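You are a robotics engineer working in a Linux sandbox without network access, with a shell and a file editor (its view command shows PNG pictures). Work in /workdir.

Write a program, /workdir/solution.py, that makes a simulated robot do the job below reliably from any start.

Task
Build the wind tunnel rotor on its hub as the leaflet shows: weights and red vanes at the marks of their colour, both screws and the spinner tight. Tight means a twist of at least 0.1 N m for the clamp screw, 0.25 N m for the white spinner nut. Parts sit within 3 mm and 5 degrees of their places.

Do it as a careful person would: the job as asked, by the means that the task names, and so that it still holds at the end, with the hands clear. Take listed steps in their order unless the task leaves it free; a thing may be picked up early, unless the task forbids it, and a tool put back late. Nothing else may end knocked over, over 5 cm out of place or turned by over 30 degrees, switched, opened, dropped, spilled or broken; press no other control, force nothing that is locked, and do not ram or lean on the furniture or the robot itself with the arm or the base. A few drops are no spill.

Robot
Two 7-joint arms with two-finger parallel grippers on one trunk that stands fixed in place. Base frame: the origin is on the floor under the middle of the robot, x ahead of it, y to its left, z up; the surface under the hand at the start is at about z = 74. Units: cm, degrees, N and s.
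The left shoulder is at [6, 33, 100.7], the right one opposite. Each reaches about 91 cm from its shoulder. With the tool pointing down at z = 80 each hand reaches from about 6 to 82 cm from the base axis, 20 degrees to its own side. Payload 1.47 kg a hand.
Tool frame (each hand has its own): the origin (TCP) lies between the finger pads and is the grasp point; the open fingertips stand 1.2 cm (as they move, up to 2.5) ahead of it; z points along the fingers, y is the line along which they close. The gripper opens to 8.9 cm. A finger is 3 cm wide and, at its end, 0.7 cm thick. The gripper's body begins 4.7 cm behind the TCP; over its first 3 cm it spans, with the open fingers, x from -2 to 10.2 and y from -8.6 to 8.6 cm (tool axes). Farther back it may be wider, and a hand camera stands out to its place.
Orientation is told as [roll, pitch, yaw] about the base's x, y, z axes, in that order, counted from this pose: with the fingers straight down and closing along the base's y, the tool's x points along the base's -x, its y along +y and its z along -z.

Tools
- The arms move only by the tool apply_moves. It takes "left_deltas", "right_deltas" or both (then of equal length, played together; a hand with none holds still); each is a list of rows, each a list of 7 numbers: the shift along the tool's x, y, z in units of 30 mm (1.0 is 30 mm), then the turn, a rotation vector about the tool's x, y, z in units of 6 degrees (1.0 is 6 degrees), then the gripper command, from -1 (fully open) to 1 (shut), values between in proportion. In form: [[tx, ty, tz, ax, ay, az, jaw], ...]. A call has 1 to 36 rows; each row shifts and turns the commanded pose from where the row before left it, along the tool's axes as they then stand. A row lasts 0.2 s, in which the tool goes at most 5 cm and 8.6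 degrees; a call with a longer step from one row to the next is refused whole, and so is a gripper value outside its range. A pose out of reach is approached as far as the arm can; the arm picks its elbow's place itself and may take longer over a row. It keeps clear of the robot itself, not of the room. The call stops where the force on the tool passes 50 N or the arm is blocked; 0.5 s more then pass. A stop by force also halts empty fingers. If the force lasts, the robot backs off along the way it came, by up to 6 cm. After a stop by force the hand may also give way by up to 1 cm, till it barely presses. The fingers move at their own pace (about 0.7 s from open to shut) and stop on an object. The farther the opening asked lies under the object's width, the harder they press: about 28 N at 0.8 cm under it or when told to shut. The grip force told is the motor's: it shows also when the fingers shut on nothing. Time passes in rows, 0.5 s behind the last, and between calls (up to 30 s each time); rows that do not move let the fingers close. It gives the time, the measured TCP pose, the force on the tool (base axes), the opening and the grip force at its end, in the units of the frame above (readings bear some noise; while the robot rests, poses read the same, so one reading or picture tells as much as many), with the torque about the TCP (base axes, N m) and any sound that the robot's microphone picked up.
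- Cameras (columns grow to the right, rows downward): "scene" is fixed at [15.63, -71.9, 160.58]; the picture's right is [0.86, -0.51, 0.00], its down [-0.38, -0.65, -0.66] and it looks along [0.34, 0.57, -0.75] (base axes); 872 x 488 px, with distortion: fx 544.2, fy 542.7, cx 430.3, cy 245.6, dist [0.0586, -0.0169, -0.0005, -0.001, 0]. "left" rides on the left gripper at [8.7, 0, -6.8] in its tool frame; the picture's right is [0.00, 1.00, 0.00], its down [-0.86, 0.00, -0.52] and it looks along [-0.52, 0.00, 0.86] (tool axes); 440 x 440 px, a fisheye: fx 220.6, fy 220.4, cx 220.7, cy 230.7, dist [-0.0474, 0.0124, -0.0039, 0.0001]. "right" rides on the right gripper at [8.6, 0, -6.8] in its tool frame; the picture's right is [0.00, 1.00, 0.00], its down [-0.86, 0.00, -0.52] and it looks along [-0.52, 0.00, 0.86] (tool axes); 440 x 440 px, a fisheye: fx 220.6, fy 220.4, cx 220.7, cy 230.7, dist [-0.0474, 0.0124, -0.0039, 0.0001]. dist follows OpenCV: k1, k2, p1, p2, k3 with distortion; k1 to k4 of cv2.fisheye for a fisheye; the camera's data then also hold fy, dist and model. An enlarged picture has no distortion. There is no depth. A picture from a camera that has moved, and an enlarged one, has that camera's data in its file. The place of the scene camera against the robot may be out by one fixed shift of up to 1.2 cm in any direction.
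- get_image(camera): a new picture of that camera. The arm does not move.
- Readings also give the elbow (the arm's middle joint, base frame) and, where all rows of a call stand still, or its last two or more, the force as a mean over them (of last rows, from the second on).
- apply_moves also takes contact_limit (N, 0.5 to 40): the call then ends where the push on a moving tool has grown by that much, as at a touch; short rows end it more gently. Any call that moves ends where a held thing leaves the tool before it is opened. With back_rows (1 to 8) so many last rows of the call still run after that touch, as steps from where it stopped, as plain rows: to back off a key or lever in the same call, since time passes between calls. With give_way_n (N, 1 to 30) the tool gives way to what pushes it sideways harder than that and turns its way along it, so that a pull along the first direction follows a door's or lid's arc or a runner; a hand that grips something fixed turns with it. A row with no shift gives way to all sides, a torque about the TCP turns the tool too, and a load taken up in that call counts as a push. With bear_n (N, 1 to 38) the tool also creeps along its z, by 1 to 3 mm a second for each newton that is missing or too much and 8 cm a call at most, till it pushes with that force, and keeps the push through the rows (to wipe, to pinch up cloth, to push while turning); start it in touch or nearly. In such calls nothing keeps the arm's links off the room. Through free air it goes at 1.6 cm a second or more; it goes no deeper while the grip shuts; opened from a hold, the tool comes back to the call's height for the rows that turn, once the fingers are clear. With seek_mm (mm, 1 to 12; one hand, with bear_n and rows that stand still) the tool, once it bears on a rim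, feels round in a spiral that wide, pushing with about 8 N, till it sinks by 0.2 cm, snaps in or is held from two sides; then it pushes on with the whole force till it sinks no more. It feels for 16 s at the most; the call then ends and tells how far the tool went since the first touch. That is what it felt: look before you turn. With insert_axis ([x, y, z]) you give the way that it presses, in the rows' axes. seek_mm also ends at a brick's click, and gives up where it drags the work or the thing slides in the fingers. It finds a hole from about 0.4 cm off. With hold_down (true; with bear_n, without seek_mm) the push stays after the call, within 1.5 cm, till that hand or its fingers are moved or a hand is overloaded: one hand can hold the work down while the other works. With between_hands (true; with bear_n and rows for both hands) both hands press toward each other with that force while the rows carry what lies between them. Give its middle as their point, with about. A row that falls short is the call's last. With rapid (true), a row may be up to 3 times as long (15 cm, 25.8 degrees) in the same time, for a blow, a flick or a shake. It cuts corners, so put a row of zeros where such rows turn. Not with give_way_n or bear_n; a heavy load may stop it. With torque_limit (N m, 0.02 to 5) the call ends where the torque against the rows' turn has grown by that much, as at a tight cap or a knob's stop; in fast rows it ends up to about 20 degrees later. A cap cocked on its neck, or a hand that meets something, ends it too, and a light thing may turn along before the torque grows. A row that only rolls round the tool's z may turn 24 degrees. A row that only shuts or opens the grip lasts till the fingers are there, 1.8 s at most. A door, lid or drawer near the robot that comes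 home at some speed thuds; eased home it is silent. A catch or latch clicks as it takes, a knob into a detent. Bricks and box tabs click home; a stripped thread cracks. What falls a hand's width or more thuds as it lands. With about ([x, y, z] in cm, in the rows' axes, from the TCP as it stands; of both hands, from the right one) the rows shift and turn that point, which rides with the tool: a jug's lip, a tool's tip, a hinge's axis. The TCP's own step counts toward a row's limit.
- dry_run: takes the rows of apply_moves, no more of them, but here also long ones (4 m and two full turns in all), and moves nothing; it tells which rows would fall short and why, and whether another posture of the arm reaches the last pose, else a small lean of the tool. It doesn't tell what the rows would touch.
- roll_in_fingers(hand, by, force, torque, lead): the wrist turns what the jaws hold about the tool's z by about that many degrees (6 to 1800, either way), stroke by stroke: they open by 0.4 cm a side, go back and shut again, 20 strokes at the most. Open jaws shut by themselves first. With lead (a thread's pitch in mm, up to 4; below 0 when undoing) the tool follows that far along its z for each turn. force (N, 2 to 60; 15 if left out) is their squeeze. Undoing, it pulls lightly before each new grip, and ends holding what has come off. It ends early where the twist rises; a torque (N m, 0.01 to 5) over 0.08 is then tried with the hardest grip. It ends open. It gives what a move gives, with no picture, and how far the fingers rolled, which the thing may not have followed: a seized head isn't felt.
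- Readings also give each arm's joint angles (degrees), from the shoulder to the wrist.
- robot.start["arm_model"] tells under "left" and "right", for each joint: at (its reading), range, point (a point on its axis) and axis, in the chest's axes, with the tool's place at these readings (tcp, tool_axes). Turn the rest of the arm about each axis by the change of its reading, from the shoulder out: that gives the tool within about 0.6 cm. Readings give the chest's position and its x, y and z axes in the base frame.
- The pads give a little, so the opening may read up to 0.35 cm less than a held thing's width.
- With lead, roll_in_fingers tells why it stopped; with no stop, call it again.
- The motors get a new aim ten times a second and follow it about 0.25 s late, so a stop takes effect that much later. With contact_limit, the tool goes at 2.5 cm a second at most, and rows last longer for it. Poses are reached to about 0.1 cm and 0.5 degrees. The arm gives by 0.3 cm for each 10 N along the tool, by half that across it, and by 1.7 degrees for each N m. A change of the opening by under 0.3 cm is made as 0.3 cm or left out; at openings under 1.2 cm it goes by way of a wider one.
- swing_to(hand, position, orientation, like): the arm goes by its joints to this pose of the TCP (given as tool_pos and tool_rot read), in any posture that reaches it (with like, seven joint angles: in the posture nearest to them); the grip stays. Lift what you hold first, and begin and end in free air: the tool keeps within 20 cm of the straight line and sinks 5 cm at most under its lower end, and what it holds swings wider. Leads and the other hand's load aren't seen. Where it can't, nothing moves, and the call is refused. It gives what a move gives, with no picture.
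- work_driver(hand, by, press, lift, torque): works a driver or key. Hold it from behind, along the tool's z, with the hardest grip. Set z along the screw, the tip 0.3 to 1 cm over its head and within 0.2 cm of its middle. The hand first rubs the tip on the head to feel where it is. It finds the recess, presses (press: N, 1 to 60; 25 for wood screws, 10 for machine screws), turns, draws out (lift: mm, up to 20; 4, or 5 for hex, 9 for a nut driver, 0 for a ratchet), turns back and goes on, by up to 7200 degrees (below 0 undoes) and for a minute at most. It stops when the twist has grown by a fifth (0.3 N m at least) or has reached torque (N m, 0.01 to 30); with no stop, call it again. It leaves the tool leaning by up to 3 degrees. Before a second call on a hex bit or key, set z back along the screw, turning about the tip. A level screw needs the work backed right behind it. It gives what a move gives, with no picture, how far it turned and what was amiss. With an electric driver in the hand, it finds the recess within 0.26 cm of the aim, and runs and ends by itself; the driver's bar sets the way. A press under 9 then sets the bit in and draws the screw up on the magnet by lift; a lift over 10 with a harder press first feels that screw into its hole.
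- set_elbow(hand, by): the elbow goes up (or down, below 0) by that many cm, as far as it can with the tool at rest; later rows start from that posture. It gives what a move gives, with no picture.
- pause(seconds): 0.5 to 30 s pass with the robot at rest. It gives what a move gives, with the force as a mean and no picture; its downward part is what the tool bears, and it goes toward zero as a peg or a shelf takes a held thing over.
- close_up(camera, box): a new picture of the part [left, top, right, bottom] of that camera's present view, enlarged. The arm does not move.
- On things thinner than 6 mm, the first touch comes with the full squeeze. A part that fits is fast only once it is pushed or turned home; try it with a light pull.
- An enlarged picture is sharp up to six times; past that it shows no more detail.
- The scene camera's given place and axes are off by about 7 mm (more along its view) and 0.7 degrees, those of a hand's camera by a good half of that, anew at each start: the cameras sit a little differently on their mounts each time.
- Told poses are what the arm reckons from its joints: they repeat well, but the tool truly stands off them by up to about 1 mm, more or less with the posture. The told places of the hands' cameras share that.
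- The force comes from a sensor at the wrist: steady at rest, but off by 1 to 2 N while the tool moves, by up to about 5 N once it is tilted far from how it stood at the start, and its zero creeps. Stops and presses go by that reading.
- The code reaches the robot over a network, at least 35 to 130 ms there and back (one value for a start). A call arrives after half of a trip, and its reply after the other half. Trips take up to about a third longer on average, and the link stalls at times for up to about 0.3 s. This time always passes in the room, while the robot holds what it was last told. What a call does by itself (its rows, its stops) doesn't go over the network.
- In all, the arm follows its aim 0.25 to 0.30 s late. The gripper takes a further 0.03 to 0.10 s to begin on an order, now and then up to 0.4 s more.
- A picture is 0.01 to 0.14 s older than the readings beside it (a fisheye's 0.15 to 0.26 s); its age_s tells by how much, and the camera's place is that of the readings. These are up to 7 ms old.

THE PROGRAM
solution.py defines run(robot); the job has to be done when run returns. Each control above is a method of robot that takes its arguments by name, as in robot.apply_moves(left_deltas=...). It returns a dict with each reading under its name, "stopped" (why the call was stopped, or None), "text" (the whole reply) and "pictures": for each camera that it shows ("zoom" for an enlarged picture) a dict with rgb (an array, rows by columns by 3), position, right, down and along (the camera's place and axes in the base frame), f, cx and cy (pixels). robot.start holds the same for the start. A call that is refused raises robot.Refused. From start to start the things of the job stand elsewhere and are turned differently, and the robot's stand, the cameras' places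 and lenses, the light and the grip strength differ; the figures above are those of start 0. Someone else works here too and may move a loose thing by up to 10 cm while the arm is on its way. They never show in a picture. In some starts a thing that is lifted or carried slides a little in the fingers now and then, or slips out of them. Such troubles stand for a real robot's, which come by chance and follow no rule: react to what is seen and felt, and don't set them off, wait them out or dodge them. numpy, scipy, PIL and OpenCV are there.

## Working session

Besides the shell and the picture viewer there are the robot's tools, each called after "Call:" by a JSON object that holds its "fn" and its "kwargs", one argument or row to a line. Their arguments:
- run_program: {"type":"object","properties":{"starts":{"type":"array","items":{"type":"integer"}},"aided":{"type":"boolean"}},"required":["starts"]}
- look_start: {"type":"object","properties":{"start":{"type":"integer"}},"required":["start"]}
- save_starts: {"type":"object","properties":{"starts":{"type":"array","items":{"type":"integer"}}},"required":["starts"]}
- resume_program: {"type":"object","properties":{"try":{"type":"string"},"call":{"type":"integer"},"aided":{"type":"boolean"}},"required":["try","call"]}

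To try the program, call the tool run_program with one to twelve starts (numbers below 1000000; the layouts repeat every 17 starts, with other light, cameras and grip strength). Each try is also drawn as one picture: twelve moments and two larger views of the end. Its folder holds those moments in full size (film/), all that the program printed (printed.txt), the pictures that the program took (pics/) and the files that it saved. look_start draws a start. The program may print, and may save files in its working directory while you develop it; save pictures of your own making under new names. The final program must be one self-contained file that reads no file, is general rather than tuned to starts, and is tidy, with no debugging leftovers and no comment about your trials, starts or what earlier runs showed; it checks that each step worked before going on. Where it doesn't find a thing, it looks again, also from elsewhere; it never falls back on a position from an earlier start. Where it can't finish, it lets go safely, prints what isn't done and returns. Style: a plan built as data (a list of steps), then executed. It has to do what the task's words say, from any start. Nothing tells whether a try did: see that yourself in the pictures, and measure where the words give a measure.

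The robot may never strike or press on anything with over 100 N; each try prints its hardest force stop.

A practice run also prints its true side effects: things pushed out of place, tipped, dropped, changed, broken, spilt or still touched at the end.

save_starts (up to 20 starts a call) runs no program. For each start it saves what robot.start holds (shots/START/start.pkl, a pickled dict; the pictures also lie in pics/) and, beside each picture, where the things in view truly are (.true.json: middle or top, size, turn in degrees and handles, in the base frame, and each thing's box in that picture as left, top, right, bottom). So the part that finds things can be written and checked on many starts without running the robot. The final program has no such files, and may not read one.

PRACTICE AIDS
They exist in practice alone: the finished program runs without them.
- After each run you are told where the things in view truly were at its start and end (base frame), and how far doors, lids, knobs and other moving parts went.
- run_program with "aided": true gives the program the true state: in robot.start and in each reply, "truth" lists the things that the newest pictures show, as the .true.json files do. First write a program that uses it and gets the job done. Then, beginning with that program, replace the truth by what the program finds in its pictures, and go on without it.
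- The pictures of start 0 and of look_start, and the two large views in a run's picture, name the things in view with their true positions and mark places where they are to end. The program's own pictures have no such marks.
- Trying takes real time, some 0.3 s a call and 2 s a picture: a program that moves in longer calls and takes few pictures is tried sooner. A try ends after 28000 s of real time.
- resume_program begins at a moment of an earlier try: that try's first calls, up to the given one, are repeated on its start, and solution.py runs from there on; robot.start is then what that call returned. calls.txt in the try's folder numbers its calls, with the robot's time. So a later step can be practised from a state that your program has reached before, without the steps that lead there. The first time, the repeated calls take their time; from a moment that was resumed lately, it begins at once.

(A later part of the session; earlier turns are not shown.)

```bash
cd /workdir && cat src/30_arm.py src/40_find.py
```

```text
# ------------------------------------------------------------------ an arm

def line(start, goal, step=3.0):
    """The poses of a straight path, one for each row."""
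    far, angle = gap(start, goal)
    n = max(1, math.ceil(max(far / step, angle / min(8.0, 3 * step + 1))))
    return [between(start, goal, k / n) for k in range(1, n + 1)]


def through(corners, step):
    """The poses of a path that goes straight from corner to corner."""
    return [where for a, b in zip(corners, corners[1:]) if gap(a, b)[0] > 1e-6 for where in line(a, b, step)]


class Arm:
    """One arm with its gripper and camera."""

    def __init__(self, robot, name):
        start = robot.start
        self.robot, self.name, self.reading = robot, name, start
        self.side = 1.0 if name == "left" else -1.0
        chest = pose(start["chest position"], np.array(start["chest axes"], float).T)
        self.chain = Chain(start["arm_model"][name], chest)
        self.home = upright((33, 45 * self.side, 114), 180 + 20 * self.side)
        self.aim, self.opening = self.pose, FULL_OPENING
        self.lens = start["pictures"][name]
        self.mount, self.fix = inv(self.pose) @ View(self.lens).told, np.eye(4)
        self.balance = np.ones(3, np.float32)
        self.hub = None                     # the hub's pose as this arm reckons it
        self.load, self.grip = None, None   # what it holds, and how

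    def read(self, what):
        return np.array(self.reading[f"{self.name}_{what}"], float)

    @property
    def pose(self):
        r = Rotation.from_euler("xyz", self.read("tool_rot"), degrees=True).as_matrix()
        return pose(self.read("tool_pos"), r @ DOWN)

    @property
    def width(self):
        return float(self.read("gripper_width"))

    @property
    def joints(self):
        return self.read("joint angles")

    @property
    def camera(self):
        """The camera's pose in the tool's frame."""
        return self.mount @ self.fix

    @property
    def skin(self):
        """Points on the hand and on its load, in the tool's frame."""
        points = hand(round(max(self.width, self.opening), 1)).skin
        return np.vstack([points, carried(inv(self.grip.tool), self.load.kind.skin)]) if self.load else points

    @property
    def bulk(self):
        """The hand, its load and the forearm, as things that the other arm has to avoid."""
        return [Thing(hand(round(self.width, 1)), self.pose), Thing(FOREARM, self.chain.forearm(self.joints)),
                *([self.load] if self.load else [])]

    def bearing(self, point):
        return heading(np.asarray(point) - self.chain.shoulder)

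    def posture(self, goal):
        """Joint angles for this pose if it is within easy reach, else None."""
        q = self.chain.solve(goal)
        return q if q is not None and abs(q[6]) < 160 else None

    def has_strayed(self):
        """Whether the joints have drifted far from the posture that the plans count on."""
        q = self.chain.solve(self.aim)
        return q is not None and np.abs(q - self.joints).max() > 60

    # Moving.

    def follow(self, path, **options):
        """Plays a list of poses. Returns why it was stopped, or None."""
        jaw = float(np.clip(1 - 2 * self.opening / FULL_OPENING, -1, 1))
        for i in range(0, len(path), 36):
            part = path[i:i + 36]
            steps = [inv(a) @ b for a, b in zip([self.aim] + part, part)]
            rows = [[*map(float, step[:3, 3] / 3), *map(float, rotv(step) / 6), jaw] for step in steps]
            self.reading = self.robot.apply_moves(**{self.name + "_deltas": rows}, **options)
            stopped = self.reading["stopped"]
            self.aim = self.pose if stopped else part[-1]
            self.keep_track()
            if stopped:
                return stopped
        return None

    def keep_track(self):
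        """Notes where the load is now, or that it is gone."""
        if self.load:
            self.load.where = self.pose @ inv(self.grip.tool)
            if self.width < 0.4 * self.grip.width:
                thing, self.load = self.load, None
                thing.where, thing.sure = thing.kind.settled(thing.where), False
                raise Trouble(f"the {thing.kind.name} slipped out of the {self.name} hand")

    def call(self, control, **arguments):
        """Runs one of the robot's own routines with this hand. Returns its report."""
        self.reading = getattr(self.robot, control)(hand=self.name, **arguments)
        self.aim = self.pose
        self.keep_track()
        return self.reading["text"]

    def go(self, path, within=0.3):
        """Moves through free air, and corrects the end till it is within so many cm."""
        goal, idle = path[-1], self.read("force")
        for _ in range(4):
            if self.follow(path + [goal]) or norm(self.read("force") - idle) > 10:
                self.relax()
                raise Trouble(f"the {self.name} arm met something on its way")
            far, angle = gap(self.pose, goal)
            self.aim = between(self.aim, self.pose, 1.0 if far > 0.2 or angle > 1 else 0.6)
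            if far < within and angle < 0.4 + 4 * within:
                return
            path = line(self.aim, goal)
        if far > within + 0.3 or angle > 3:
            raise Trouble(f"the {self.name} arm fell {far:.1f} cm and {angle:.0f} degrees short")

    def move(self, goal, step=3.0, within=0.3):
        self.go(line(self.aim, goal, step), within)

    def feel(self, goal, force=4.0, step=0.4, via=None):
        """Moves toward the goal till it touches something. Returns how far short it ended."""
        via = between(self.aim, goal, 0.1) if via is None else via
        way = unit(goal[:3, 3] - via[:3, 3])
        self.follow(line(self.aim, via, step) + line(via, goal, step) + [goal], contact_limit=force)
        return float((goal[:3, 3] - self.pose[:3, 3]) @ way)

    def sink(self, height):
        """Goes straight down till it touches something. Returns how far above this height that was."""
        self.feel(moved(self.aim, (height - 0.7 - self.aim[2, 3]) * EZ), step=0.3)
        return self.pose[2, 3] - height

    def relax(self):
        """Ends a push: a move that is stopped at once takes the arm's aim back to where it stands."""
        self.follow([moved(self.aim, 0.4 * unit(self.read("force")))], contact_limit=1)
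        self.aim = self.pose

    def push(self, height, force):
        """Presses down till the tool is at this height or bears this force. Returns the height reached.

        The arm gives sideways under the load; that is made up for, so that the push stays straight.
        """
        start, idle = self.pose, self.read("force")
        for _ in range(25):
            load = self.read("force") - idle
            if load[2] > force - 2 or self.pose[2, 3] < height:
                break
            step = (start - self.pose)[:3, 3] + 0.03 * load
            step[2] = -min(0.35, (force - load[2]) / 25)
            if self.follow(line(self.aim, moved(self.aim, step), 0.12)):
                break
        reached = self.pose[2, 3]
        self.follow(line(self.aim, between(self.aim, self.pose, 0.85), 0.5))
        self.relax()
        return reached

    def seek(self, radius):
        """Feels round for a hole under the load."""
        down = self.aim[:3, :3].T @ -EZ
        if not self.follow([self.aim] * 3, bear_n=8, seek_mm=10 * radius, insert_axis=down.tolist()):
            self.relax()

    def open(self, opening):
        self.opening = min(opening, FULL_OPENING)
        self.follow([self.aim] * 3)

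    def glide(self, start, goal, step=3.0):
        """A straight path on which the wrist turns the way that its joints allow."""
        q0, q1 = self.joints, self.chain.solve(goal, margin=0)
        if q1 is None:
            return line(start, goal, step)
        e0, e1 = (rotv(inv(self.chain.forward(q)[0]) @ p) for q, p in ((q0, start), (q1, goal)))
        fine = [start]
        for s in np.linspace(0, 1, 13)[1:]:
            r = self.chain.forward(q0 + (q1 - q0) * s)[0][:3, :3] @ rotm(e0 + (e1 - e0) * s)
            fine += line(fine[-1], pose(start[:3, 3] * (1 - s) + goal[:3, 3] * s, r), 0.4)
        rows = [start]
        for here, after in zip(fine[1:], fine[2:]):
            far, angle = gap(rows[-1], after)
            if far > step or angle > 8.3:
                rows.append(here)
        return rows[1:] + [goal]

    def swing(self, goal):
        """Goes by the joints, into the posture that the plans count on."""
        q = self.posture(goal)
        if np.abs(q - self.joints).max() > 15:
            angles = Rotation.from_matrix(goal[:3, :3] @ DOWN).as_euler("xyz", degrees=True)
            with contextlib.suppress(self.robot.Refused):
                self.call("swing_to", position=goal[:3, 3].tolist(), orientation=angles.tolist(), like=q.tolist())

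    # Looking.

    def close_up(self, points, border=0.0):
        """An enlarged picture that holds these points and a border (cm) round them."""
        c = put(inv(self.pose @ self.camera), np.atleast_2d(points))
        depth = np.maximum(c[:, 2:], 1.0)
        low, high = ((c[:, :2] - border) / depth).min(0), ((c[:, :2] + border) / depth).max(0)
        part = self.box_for(np.clip((low + high) / 2, -1.1, 1.1), np.clip((high - low).max() / 2, 0.165, 1.2))
        view = View(self.robot.close_up(camera=self.name, box=part)["pictures"]["zoom"], self.fix)
        view.balance, view.tool = self.balance, view.told @ inv(self.mount)
        view.fingers = placed(view.tool, finger_pieces(self.width) + [PALM])
        return view

    def box_for(self, middle, half):
        """The part of the fisheye picture whose enlargement is this square of the image plane."""
        lens, s, one = self.lens, np.linspace(-1, 1, 9), np.ones(9)

        def side(x, y):
            xy = middle + half * np.c_[x, y]
            r = np.maximum(np.linalg.norm(xy, axis=1, keepdims=True), 1e-9)
            bent = sum(k * np.arctan(r) ** (2 * i + 1) for i, k in enumerate([1, *lens["dist"]]))
            return xy * bent / r * (lens["f"], lens["fy"]) + (lens["cx"], lens["cy"])
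        low = np.array([side(-one, s)[:, 0].max(), side(s, -one)[:, 1].max()])
        high = np.array([side(one, s)[:, 0].min(), side(s, one)[:, 1].min()])
        centre, last = (low + high) / 2, np.array(lens["rgb"].shape[1::-1]) - 1
        corners = np.clip([np.minimum(low, centre - 12), np.maximum(high, centre + 12)], 0, last)
        return [int(round(v)) for v in corners.ravel()]

    def viewpoints(self, target, toward, distance):
        """Tool poses that put the camera at this distance from the target, the likeliest first.

        toward is the wanted direction from the target to the camera.
        """
        bearing, choices = self.bearing(target), []
        leans = [(0, 0), *itertools.product((15, 30, 45), range(0, 360, 45))]
        for (lean, aside), spin in itertools.product(leans, range(-135, 136, 15)):
            r = rotm(ray(bearing + aside - 90, lean)) @ rotm((0, 0, bearing + 180 + spin)) @ DOWN
            for sight in (12, 22, 32):
                look = rotm((0, -sight, 0)) @ EZ
                miss = math.degrees(math.acos(np.clip(-(r @ look) @ unit(toward), -1, 1)))
                cost = miss + 0.4 * lean - 4 * (r[:, 0] @ self.aim[:3, 0])
                choices.append((cost, pose(target - r @ (self.camera[:3, 3] + look * distance), r)))
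        return [where for _, where in sorted(choices, key=lambda c: c[0])]


# ---------------------------------------------------------- finding things

class Survey:
    """Views of one area, laid over each other as seen from above."""

    CELL = 0.25

    def __init__(self, views, low, high, known=()):
        self.views, self.low = views, np.array(low, float)
        self.size = tuple(int(n) for n in (np.array(high) - low) / self.CELL)
        self.weights = []
        for view in views:
            pixels = np.stack(np.meshgrid(*(np.arange(n) for n in view.size)), -1)
            steep = np.maximum(-view.rays(pixels)[..., 2], 0) ** 8
            self.weights.append(steep.astype(np.float32))
        self.cover([piece for thing in known for piece in thing.pieces])
        self.bare = self.bench = np.ones(self.size[::-1], np.uint8)

    def find_bench(self):
        """Marks where the bench is, and where it is bare."""
        other, seen = self.plan("not bench", BENCH)
        bare = cv2.morphologyEx(np.uint8((other < 0.3) * seen), cv2.MORPH_OPEN, np.ones((5, 5)))
        count, labels, stats, _ = cv2.connectedComponentsWithStats(bare)
        if count < 2:
            raise Lost("the bench is not to be seen")
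        self.bare = np.uint8(labels == 1 + np.argmax(stats[1:, cv2.CC_STAT_AREA]))
        top = cv2.fillConvexPoly(0 * bare, cv2.convexHull(cv2.findNonZero(self.bare)), 1)
        self.bench = cv2.erode(top, np.ones((7, 7)))
        return self

    def rule_out(self, place, radius):
        """Notes that the bench is not free round this place."""
        column, row = (place[:2] - self.low) / self.CELL
        cv2.circle(self.bench, (int(column), int(row)), int(radius / self.CELL), 0, -1)

    def cover(self, pieces):
        """Leaves out what these pieces and the fingers hide."""
        for view, weight in zip(self.views, self.weights):
            weight[cv2.dilate(silhouette(view, pieces + view.fingers), np.ones((5, 5), np.uint8)) > 0] = 0

    def plan(self, colour, z):
        """How much each cell at this height has the colour, and whether it was seen."""
        total, weights = 0.0, 1e-9
        cells = np.array([[self.CELL, 0, self.low[0]], [0, self.CELL, self.low[1]], [0, 0, z], [0, 0, 1]])
        for view, weight in zip(self.views, self.weights):
            lens = np.array([[view.f[0], 0, view.centre[0]], [0, view.f[1], view.centre[1]], [0, 0, 1]])
            both = cv2.warpPerspective(cv2.merge([channel(view, colour) * weight, weight]),
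                                       lens @ inv(view.pose)[:3] @ cells, self.size,
                                       flags=cv2.INTER_LINEAR | cv2.WARP_INVERSE_MAP)
            total, weights = total + both[..., 0], weights + both[..., 1]
        return total / weights, (weights > 1e-3).astype(np.float32)

    def point(self, column, row, z=BENCH):
        return np.array([*(self.low + self.CELL * np.array([column, row])), z])

    def peak(self, plan, z):
        """The highest value of a plan, and its place."""
        row, column = np.unravel_index(plan.argmax(), plan.shape)
        return float(plan[row, column]), self.point(column, row, z)

    def stencil(self, pieces, radius):
        n = int(radius / self.CELL)
        mask = np.zeros((2 * n + 1, 2 * n + 1), np.uint8)
        for piece in pieces:
            corners = piece[:, :2] / self.CELL + n
            cv2.fillConvexPoly(mask, np.round(corners[hull_of(corners)] * 16).astype(np.int32), 1, shift=4)
        return mask

    def matches(self, kind, rest, most, least=0.2):
        """The places where a thing that lies this way may be: (score, pose), the best first."""
        mark = kind.marked(rest)
        middle = middle_of(mark)
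        reach = np.linalg.norm((np.vstack(mark) - middle)[:, :2], axis=1).max()
        colour, seen = self.plan(kind.colour, middle[2])
        around = colour = colour + 0.3 * (1 - seen)
        if kind.colour == "metal":      # shadows look like metal too, but have no bare bench round them
            around = np.maximum(colour, 1.5 * self.plan("not bench", middle[2])[0] + 1 - seen)
        rim = cv2.getStructuringElement(cv2.MORPH_ELLIPSE, (2 * int(2.5 + reach / 4) + 1,) * 2)
        circular = kind is CLAMP or kind.round and tilt_of(rest) < 1
        yaws = np.arange(0, 360, 360 if circular else min(30, round(45 / reach)))
        best, best_yaw = np.zeros_like(colour), np.zeros_like(colour)
        for yaw in yaws:
            inside = self.stencil(placed(turn(z=yaw) @ pose(-middle), mark), reach + 2.5)
            band = cv2.dilate(inside, rim) - inside
            score = cv2.filter2D(colour, -1, inside / inside.sum()) - cv2.filter2D(around, -1, band / band.sum())
            best_yaw[score > best] = yaw
            best = np.maximum(best, score)
        found, best = [], best * self.bench
        while len(found) < most and best.max() > least:
            row, column = np.unravel_index(best.argmax(), best.shape)
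            at = pose(self.point(column, row, middle[2]))
            found.append((float(best[row, column]), at @ turn(z=best_yaw[row, column]) @ pose(-middle) @ rest))
            cv2.circle(best, (int(column), int(row)), int((1.2 + 0.3 * reach) / self.CELL), 0, -1)
        return found


def spot_hub(survey):
    """The best match for the hub's coloured marks: (score up to 1, pose)."""
    top = BENCH + HUB_HEIGHT
    red, vivid, white = (survey.plan(colour, top)[0] for colour in ("red", "vivid", "white"))
    face = survey.stencil([HUB_BODY], 9).astype(np.float32)
    best = (0.0, None)
    for yaw in range(-90, 90, 5):
        score = cv2.filter2D(white, -1, face / face.sum())
        for plan, (shape, _) in zip((vivid, red), HUB_MARKS):
            marks = survey.stencil(placed(turn(z=yaw), shape), 9)
            score *= np.maximum(cv2.filter2D(plan, -1, (1.2 * marks - 0.2 * face) / marks.sum()), 0)
        score, place = survey.peak(score, top)
        if score > best[0]:
            best = (score, pose(place) @ turn(z=yaw))
    return best


def best_views(views, point, most=3):
    """The views that show this point best."""
    def merit(view):
        off = np.abs(view.project(point) / view.size - 0.5).max()
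        return unit(view.eye - point)[2] - 2 * max(off - 0.3, 0)
    return sorted((v for v in views if v.shows(v.project(point), 5)), key=merit, reverse=True)[:most]


def presence(views, colour, pieces):
    """How much of this colour the views show where these pieces are."""
    shares = [cv2.mean(channel(view, colour), silhouette(view, pieces))[0]
              for view in best_views(views, middle_of(pieces))]
    return float(np.mean(shares)) if shares else 0.0


def weigh(views, kind, guess, freedom, search, known):
    """The thing that fits these views best near the guess, with a quality from 0 to 1."""
    views = best_views(views, middle_of(kind.marked(guess)))
    where, share = fit(views, kind.features, guess, freedom, 0.35, search, known)
    return Thing(kind, where, share * min(1.0, 2 * presence(views, kind.colour, kind.marked(where))))


def is_new(thing, known):
    return all(norm(thing.middle - other.middle) > 0.5 + 0.5 * min(thing.kind.radius, other.kind.radius)
               for other in known if other.kind.radius < 2 * thing.kind.radius)


def in_holders(survey, kind, known):
    """What may be parts of this kind at their places in the tray or the rack."""
    holder, slots = SLOTS.get(kind, (None, []))
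    places = [thing.where @ slot for thing in known if thing.kind is holder for slot in slots]
    freedom = (0.4, 0.4, 0, 0, 0, 8) if kind is DRIVER else (0.1, 0.1, 0, 0, 0, 0 if kind.round else 2)
    return [weigh(survey.views, kind, where, freedom, 0, known) for where in places
            if is_new(Thing(kind, where), known) and presence(survey.views, kind.colour, kind.marked(where)) > 0.2]


def on_the_bench(survey, kind, known, propped=False):
    """What may be things of this kind lying on the bench or, if propped, on something low."""
    matches = [match for rest in kind.rests for match in survey.matches(kind, rest, 3)]
    freedom, search = ((1, 1, 2, 15, 15, 15), 2.0) if propped else ((1, 1, 0, 0, 0, 10), 2.5 if kind is LEAFLET else 0.6)
    things = []
    for (score, where), spin in itertools.product(matches, SPINS.get(kind, (0,))):
        centre = pose(middle_of(kind.marked(where)))
        where = centre @ turn(z=spin) @ inv(centre) @ where
        faces_away = kind is LEAFLET and where[:2, 0] @ unit(where[:2, 3]) < 0.4
        if score > 0.55 * max(s for s, _ in matches) and not faces_away and is_new(Thing(kind, where), known):
            things.append(weigh(survey.views, kind, where, freedom, search, known))
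            things[-1].quality *= min(1.0, 0.3 + 1.3 * score)
    return things


def spot(survey, kind, count, known):
    """Up to count things of this kind that are not among the known ones."""
    found, maybe = [], in_holders(survey, kind, known)

    def accept(least):
        before = len(found)
        for thing in sorted(maybe, key=lambda t: -t.quality):
            if len(found) < count and thing.quality > least and is_new(thing, known + found):
                thing.sure = thing.quality > 0.45 and tilt_of(thing.where) < 1 and kind is not CLAMP
                found.append(thing)
                if kind not in (TRAY_KIND, RACK_KIND):
                    survey.cover(thing.pieces)
        return len(found) > before

    accept(0.5)
    while len(found) < count:
        maybe += on_the_bench(survey, kind, known + found)
        if not accept(0.25):
            break
    return found
```

```bash
cd /workdir && cat src/45_grips.py src/55_routes.py
```

```text
# ------------------------------------------------------------------- grips

PAD = 1.55      # half a finger's width
SQUARE = (0, 90, 180, 270)


@dataclass(eq=False)
class Grip:
    tool: np.ndarray    # the tool's pose in the part's frame
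    width: float        # what the fingers close on
    play: float         # how much wider they come down
    cost: float         # how much less this grip is liked than the best
    loose: bool = False     # whether the part may turn as the fingers close


def pinch(tips, along, closing, width, play=1.0, cost=0.0, pitches=(0,), senses=(1, -1)):
    """The grips, either way round, with the fingertips at this point.

    A pitched grip has the lower corner of each fingertip at the same depth.
    """
    grips = []
    for sense, pitch in itertools.product(senses, pitches):
        y, z = sense * unit(closing), unit(along)
        corner = PAD * np.sign(pitch)
        tool = (pose(tips, np.column_stack([np.cross(y, z), y, z])) @ shift(x=-corner * (1 - abs(pitch) / 45))
                @ turn(y=pitch) @ shift(corner, 0, -tip_of(width)))
        grips.append(Grip(tool, width, play, cost + abs(pitch) / 10))
    return grips


def from_above(height, width, play, spins=(0,), pitches=(0, -20, 20, -40, 40), aside=0.0):
    """Grips down to this height, with the part so far from the middle of the pads."""
    return [grip for spin in spins for off in {aside, -aside}
            for grip in pinch(height * EZ + ray(spin + 90, off), -EZ, ray(spin), width, play, 0, pitches, (1,))]


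def from_the_side(edge, beyond, width, roll=0):
    """Grips on a lying round part that leave it free above this edge."""
    side = shift(z=edge) @ turn(y=roll)
    return pinch(put(side, (beyond, 0, -PAD)), side[:3, 0], EY, width, 1.0)


def vane_side_grips():
    """Grips on a vane that lies on either side: by its tenon, across its root and by its blade."""
    grips = []
    for side in (1, -1):
        for edge, roll in ((0.4, 55), (0.4, 35), (0.4, 15), (0.4, 0), (0.7, -15), (1.0, -15), (0.95, -30), (1.4, -45)):
            corner = shift(0, 0.25 * side, -edge) @ turn(x=side * roll)
            grips += pinch(put(corner, (0, 0, -PAD)), side * corner[:3, 1], EX, 1.8, 1.0, edge ** 2)
        for roll in (0, -15):
            root = shift(-0.1, 0.15 * side, -0.2) @ turn(x=side * roll)
            grips += pinch(root[:3, 3], side * root[:3, 1], root[:3, 2], 3.2, 1.2, 0.8 - roll / 8, (0, -20, 20, -35, 35))
        for x in (5.5, 7.3, 9.0):
            cut = shift(x, 0, 0.7) @ turn(x=blade_twist(x))
            grips += pinch(cut[:3, 3], side * cut[:3, 1], cut[:3, 2], 0.5, 1.0, x / 5, (0, -25, 25))
    return grips


def driver_side_grips():
    """Slanted grips on the top of the driver, and grips from the side that leave its top free."""
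    low = [grip for a in SQUARE for grip in pinch(ray(a, 1.6) + 13.5 * EZ, ray(a), ray(a + 90), 4.2, 1.8, 1)]
    return low + from_above(17.6, 4.2, 1.8, SQUARE, (-20, 20, -35, 35, -50, 50))


# The grips by which a part is fitted, and others by which it can be lifted or handed over.
UPRIGHT, SLANTED = (0,), (-20, 20, -40, 40)
WEIGHT_GRIPS = (from_above(1.9, 1.4, 1.2, aside=0.4), from_the_side(1.3, 0.5, 1.4))
VANE_GRIPS = (pinch(0.3 * EZ, -EZ, EY, 1.8, 0.9, 0, (0, -20, 20), (-1,))
              + pinch(0.3 * EZ, -EZ, EY, 1.8, 0.9, 0.7, (0, -20, 20), (1,)), vane_side_grips())
GRIPS = {
    BLUE_WEIGHT: WEIGHT_GRIPS,
    BRASS_WEIGHT: WEIGHT_GRIPS,
    DOWEL: (from_above(3.15, 1.2, 1.2), from_the_side(2.5, 0.42, 1.2)),
    RED_VANE: VANE_GRIPS,
    BLACK_VANE: VANE_GRIPS,
    CLAMP: (from_above(0.65, 3.8, 1.2, range(0, 180, 30)), []),
    CLAMP_SCREW: (from_above(SHANK - 0.1, 1.08, 1.0, aside=0.35),
                  from_the_side(SHANK - 0.3, 0.42, 0.58, 15) + from_the_side(SHANK + 1.4, 0.65, 1.08, 15)),
    YELLOW: (from_above(0.35, 5.35, 1.4), []),
    GREEN: (from_above(0.3, 5.35, 1.4), []),
    NUT: (from_above(0.3, 5.35, 1.4, pitches=UPRIGHT), from_above(0.3, 5.35, 1.4, pitches=SLANTED)),
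    DRIVER: (from_above(16.4, 4.2, 1.8, SQUARE, UPRIGHT), driver_side_grips()),
}


def loosely(frame, depth, width, play, spins=(0,)):
    """Loose grips at all slants. They come along the frame's x to this depth, and close along its y or spun from it."""
    return [replace(grip, loose=True) for spin in spins for grip in pinch(
        put(frame, depth * EX), frame[:3, 0], (frame @ turn(x=spin))[:3, 1], width, play, 1.5, (0, *STEEP, 25, -25))]


def vane_spare_grips():
    """Grips that meet a vane's faces askew: on its block from either end, across its root and on its blade."""
    grips = []
    for roll in (0, -20, 20):
        grips += loosely(shift(z=0.7) @ turn(x=roll) @ turn(y=90), 0.5, 1.8, 1.0 + abs(roll) / 30)
        grips += loosely(shift(z=0.4) @ turn(x=roll) @ turn(y=-90), 0.5, 1.8, 1.0 + abs(roll) / 30)
    for side in (1, -1):
        lying = turn(z=90 * side) @ turn(x=90)
        grips += loosely(shift(-0.1, 0, -0.2) @ turn(x=-15 * side) @ lying, 0.5, 3.2, 1.2)
        for x, roll in itertools.product((4.6, 7.6), (-45, -22, 22, 45)):
            frame = shift(x, 0, 0.7) @ turn(x=blade_twist(x)) @ shift(y=-0.8 * side) @ turn(x=roll) @ lying
            grips += loosely(frame, 0.8, 0.5, 1.0 + abs(roll) / 30)
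    return grips


# Further grips, good enough to move a part out of a tight spot.
STEEP = (-50, 50, -64, 64)
SPARE_GRIPS = {
    **{kind: from_above(0.9, width, 1.2, pitches=STEEP) + loosely(shift(z=length / 2), 0.45, width, 1.0)
       + loosely(shift(z=length / 2), 0.45, length, 1.0, (90,))
       for kind, width, length in ((BLUE_WEIGHT, 1.4, 2.8), (BRASS_WEIGHT, 1.4, 2.8), (DOWEL, 1.2, 4.4))},
    **dict.fromkeys((RED_VANE, BLACK_VANE), vane_spare_grips()),
    **dict.fromkeys((YELLOW, GREEN, NUT), from_above(0.15, 5.35, 1.0, pitches=(0, -30, 30, *STEEP))),
    CLAMP: from_above(0.5, 3.8, 1.2, range(0, 180, 30), STEEP),
    CLAMP_SCREW: loosely(shift(z=1.0) @ turn(y=15), 0.5, 1.3, 1.2, range(0, 180, 30)),
    DRIVER: [],
}


# ------------------------------------------------------------------ routes

HOVER = 7.5         # from how far back a hand looks at what it is about to take
RELEASE = 0.6       # how far the fingers open to let go

# A stance is an arm with its grip on a thing that is at the pose where. A route is a list of
# legs, each a pair of stances of one arm; between two legs the thing is handed over.
Stance = namedtuple("Stance", "cost arm grip where")


class Planner(Workplace):
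    """Works out by which arms and grips a thing gets to its place."""

    def __init__(self, robot):
        super().__init__(robot)
        self.failures = Counter()       # how often each (arm, grip) has failed in the present step

    def stance(self, arm, thing, where, grip, limit=np.inf):
        """The best of the like ways to hold a thing at this pose, if one costs less than the limit."""
        things, best, taking = self.obstacles(thing), None, where is thing.where
        points = hand(round(grip.width + (grip.play if taking else min(grip.play, RELEASE)), 1)).skin
        at_work = thing.kind is DRIVER and gap(where, self.hub)[0] < 8
        likes, headroom = (ROUND, 3.5) if at_work else (thing.kind.alike, HOVER)
        bearing = arm.bearing(put(where, thing.kind.middle))

        def awkwardness(same):
            tool = same @ grip.tool
            return (grip.cost + 1.5 * self.failures[arm, grip] + tilt_of(tool, -EZ) / 40
                    + abs(wrap(heading(tool[:3, 1]) - bearing - 90)) / 250)
        for same in sorted((where @ like for like in likes), key=awkwardness):
            tool, cost = same @ grip.tool, awkwardness(same)
            if cost >= limit or tilt_of(tool, -EZ) > 95 or not arm.chain.may_reach(tool):
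                continue
            way_in = [tool @ shift(z=-d) for d in (0.15, 1.5, 3, 5, HOVER)]
            if clearance(things, points, way_in, 0.2, 0.15, BENCH - 0.05) < 0.15:
                continue
            eye, tips = put(tool, arm.camera[:3, 3] - HOVER * EZ), put(tool, [(0, 0, 1.5)])
            cost += 1.5 * any(t.hides(tips, eye)[0] for t in things)
            cost += 3 * (0.8 - clearance(things, points, [tool @ shift(z=-d) for d in (0, 3)], 0.8, floor=0))
            poses = [tool] + [moved(tool, headroom * up) for up in (-tool[:3, 2], EZ)]
            room = self.elbow_room(arm, poses, 5) if cost < limit else -1
            if room > 0.5:
                q = arm.posture(tool)
                cost += (max(abs(q[6]) - 130, 0) / 30 + max(abs(q[3] - 90) - 60, 0) / 20
                         + (5 - room) * (0.3 if abs(q[5]) > 20 else 1.0))
                if cost < limit:
                    best, limit = Stance(cost, arm, grip, same), cost
        return best

    def stances(self, thing, where, grips):
        """All the ways to hold a thing at this pose, the best first."""
        found = (self.stance(arm, thing, where, grip) for arm in self.arms for grip in grips)
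        return sorted(filter(None, found), key=lambda s: s.cost)

    def is_handy(self, thing, *more):
        """Whether there is an easy way to take this thing up, even with more things about."""
        self.things += more
        fitted = [t for t in self.obstacles(thing) if t.fitted or t in more]
        handy = clearance(fitted, thing.kind.skin, [moved(thing.where, d * EZ) for d in range(3, 12)]) > 0.5 and any(
            self.stance(arm, thing, thing.where, grip, 3.5)
            for grip in sum(GRIPS[thing.kind], []) if grip.cost <= 1 for arm in self.arms)
        self.things = [t for t in self.things if t not in more]
        return handy

    def neighbours(self, thing, within):
        """The loose parts within this distance of a thing, the nearest first."""
        near = {t: clearance([t], thing.kind.skin, [thing.where], within, floor=0)
                for t in self.obstacles(thing) if SPARE_GRIPS.get(t.kind) and not t.fitted}
        return [t for t in sorted(near, key=near.get) if near[t] < within]

    def route(self, thing, seat):
        """The best way to get a thing from where it lies to its seat, or None."""
        fitting, others = GRIPS[thing.kind]
        best, limit = None, np.inf
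        for grip, arm in itertools.product(sorted(fitting, key=lambda g: g.cost), self.arms):
            start = self.stance(arm, thing, thing.where, grip, limit - grip.cost)
            end = start and self.stance(arm, thing, seat, grip, limit - start.cost)
            if end:
                best, limit = [(start, end)], start.cost + end.cost
        return best or self.relay(thing, self.stances(thing, thing.where, others), seat, fitting)

    def relay(self, thing, starts, seat, grips):
        """A route from one of these stances on which the thing changes hands once or twice, or None."""
        pairs = itertools.product(starts, self.stances(thing, seat, grips) if starts else [])
        for start, end in sorted(pairs, key=lambda p: p[0].cost + p[1].cost + 5 * (p[0].arm is p[1].arm)):
            helper = self.other(start.arm)
            if end.arm is helper:
                meeting = self.meeting(thing, start.arm, start.grip, end.grip)
                if meeting:
                    return [(start, meeting[0]), (meeting[1], end)]
                continue
            for grip in sorted(GRIPS[thing.kind][1], key=lambda g: g.cost + 1.5 * self.failures[helper, g]):
                back = pairings(thing.kind, start.grip, grip) and self.meeting(thing, helper, grip, end.grip)
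                forth = back and self.meeting(thing, start.arm, start.grip, grip)
                if forth:
                    return [(start, forth[0]), (forth[1], back[0]), (back[1], end)]
        return None

    def meeting(self, thing, giver, held, wanted):
        """The stances of both arms in which one can take a thing from the other, or None."""
        taker, things = self.other(giver), self.obstacles(thing)

        def is_clear(stance):
            tools = [stance.where @ stance.grip.tool @ shift(z=-d) for d in (0, HOVER)]
            points = hand(round(stance.grip.width + stance.grip.play, 1)).skin
            return clearance(things, points, tools, 2.5, 2.5) >= 2.5 and self.elbow_room(stance.arm, tools, 3) >= 3
        for like in pairings(thing.kind, held, wanted):
            a, b = held.tool[:3, 2], (like @ wanted.tool)[:3, 2]
            up, left = -unit(a + b), unit(b - a) * giver.side
            level = pose(r=np.array([np.cross(left, up), left, up])) @ pose(-put(held.tool, (0, 0, 2)))
            for height, place, lean, yaw in itertools.product(
                    (9, 14, 22), self.free_places(thing, (44, 0), 4.0, 3), (0, 20), (0, -25, 25)):
                where = pose(place + height * EZ) @ turn(z=yaw) @ turn(y=-lean) @ level
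                both = Stance(0, giver, held, where), Stance(0, taker, wanted, where @ like)
                if clearance(things, thing.kind.skin, [where], 2.5) >= 2.5 and all(map(is_clear, both)):
                    return both
        return None

    def free_places(self, thing, near, room, most, apart=8.0):
        """Places on the bare bench with so much room round them, those near this point first."""
        survey = self.survey
        bare = cv2.morphologyEx(survey.bare, cv2.MORPH_CLOSE, np.ones((45, 45))) & survey.bench
        for other in self.obstacles(thing):
            corners = (other.corners[:, :2] - survey.low) / survey.CELL
            cv2.fillConvexPoly(bare, np.round(corners[hull_of(corners)]).astype(np.int32), 0)
        rows, columns = np.nonzero(cv2.distanceTransform(bare, cv2.DIST_L2, 5)[::4, ::4] * survey.CELL > room)
        spots, places = np.c_[survey.low + 4 * survey.CELL * np.c_[columns, rows], np.full(len(rows), BENCH)], []
        while len(spots) and len(places) < most:
            places.append(spots[np.linalg.norm(spots[:, :2] - near, axis=1).argmin()])
            spots = spots[np.linalg.norm(spots - places[-1], axis=1) > apart]
        return places

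    def lay_downs(self, thing, arm, grip, near):
        """The stances in which an arm with this grip can set a thing down, clear of where the blades will be."""
        kind, hub = thing.kind, self.hub[:3, 3]
        rest = max(kind.rests, key=lambda r: r[2, :3] @ thing.where[2, :3])
        if kind.round and tilt_of(thing.where) > 45:
            rest = kind.rests[-1]
        for place in self.free_places(thing, near, kind.radius + 2.5, 30, 6.0):
            if norm((place - hub)[:2]) > SWEEP + kind.radius + 2:
                turned = [turn(z=yaw) @ rest for yaw in range(0, 360, 360 if tilt_of(rest) < 1 else 45)]
                found = (self.stance(arm, thing, moved(r, (place - put(r, kind.middle)) * (1, 1, 0)), grip)
                         for r in turned)
                yield from sorted(filter(None, found), key=lambda s: s.cost)[:2]

    def detour(self, thing, seat=None):
        """A route to a handy place on the bench, one with a route to the seat if that is given, or None."""
        was, grips = thing.where, sum(GRIPS[thing.kind], SPARE_GRIPS[thing.kind])
        for start in self.stances(thing, was, grips)[:4]:
            for end in itertools.islice(self.lay_downs(thing, start.arm, start.grip, (45, 0)), 24):
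                thing.where = end.where
                onward = self.is_handy(thing, Thing(ROTOR, self.hub)) and (seat is None or self.route(thing, seat))
                thing.where = was
                if onward:
                    return [(start, end)]
        return None


@functools.lru_cache(maxsize=None)
def pairings(kind, held, wanted):
    """The like turns of a thing at which a second hand has room beside the one that holds it."""
    taking = hand(round(wanted.width + wanted.play, 1)).skin
    giving = [Thing(hand(round(held.width + extra, 1)), held.tool) for extra in (0, RELEASE)]
    likes = [like for like in (ROUND[::6] if kind.round else kind.alike) if clearance(
        giving, taking, [like @ wanted.tool @ shift(z=-d) for d in (0, 3, HOVER)], floor=-np.inf) > 0.1]
    return sorted(likes, key=lambda like: round(abs((like @ wanted.tool)[:3, 1] @ held.tool[:3, 1]), 1))
```

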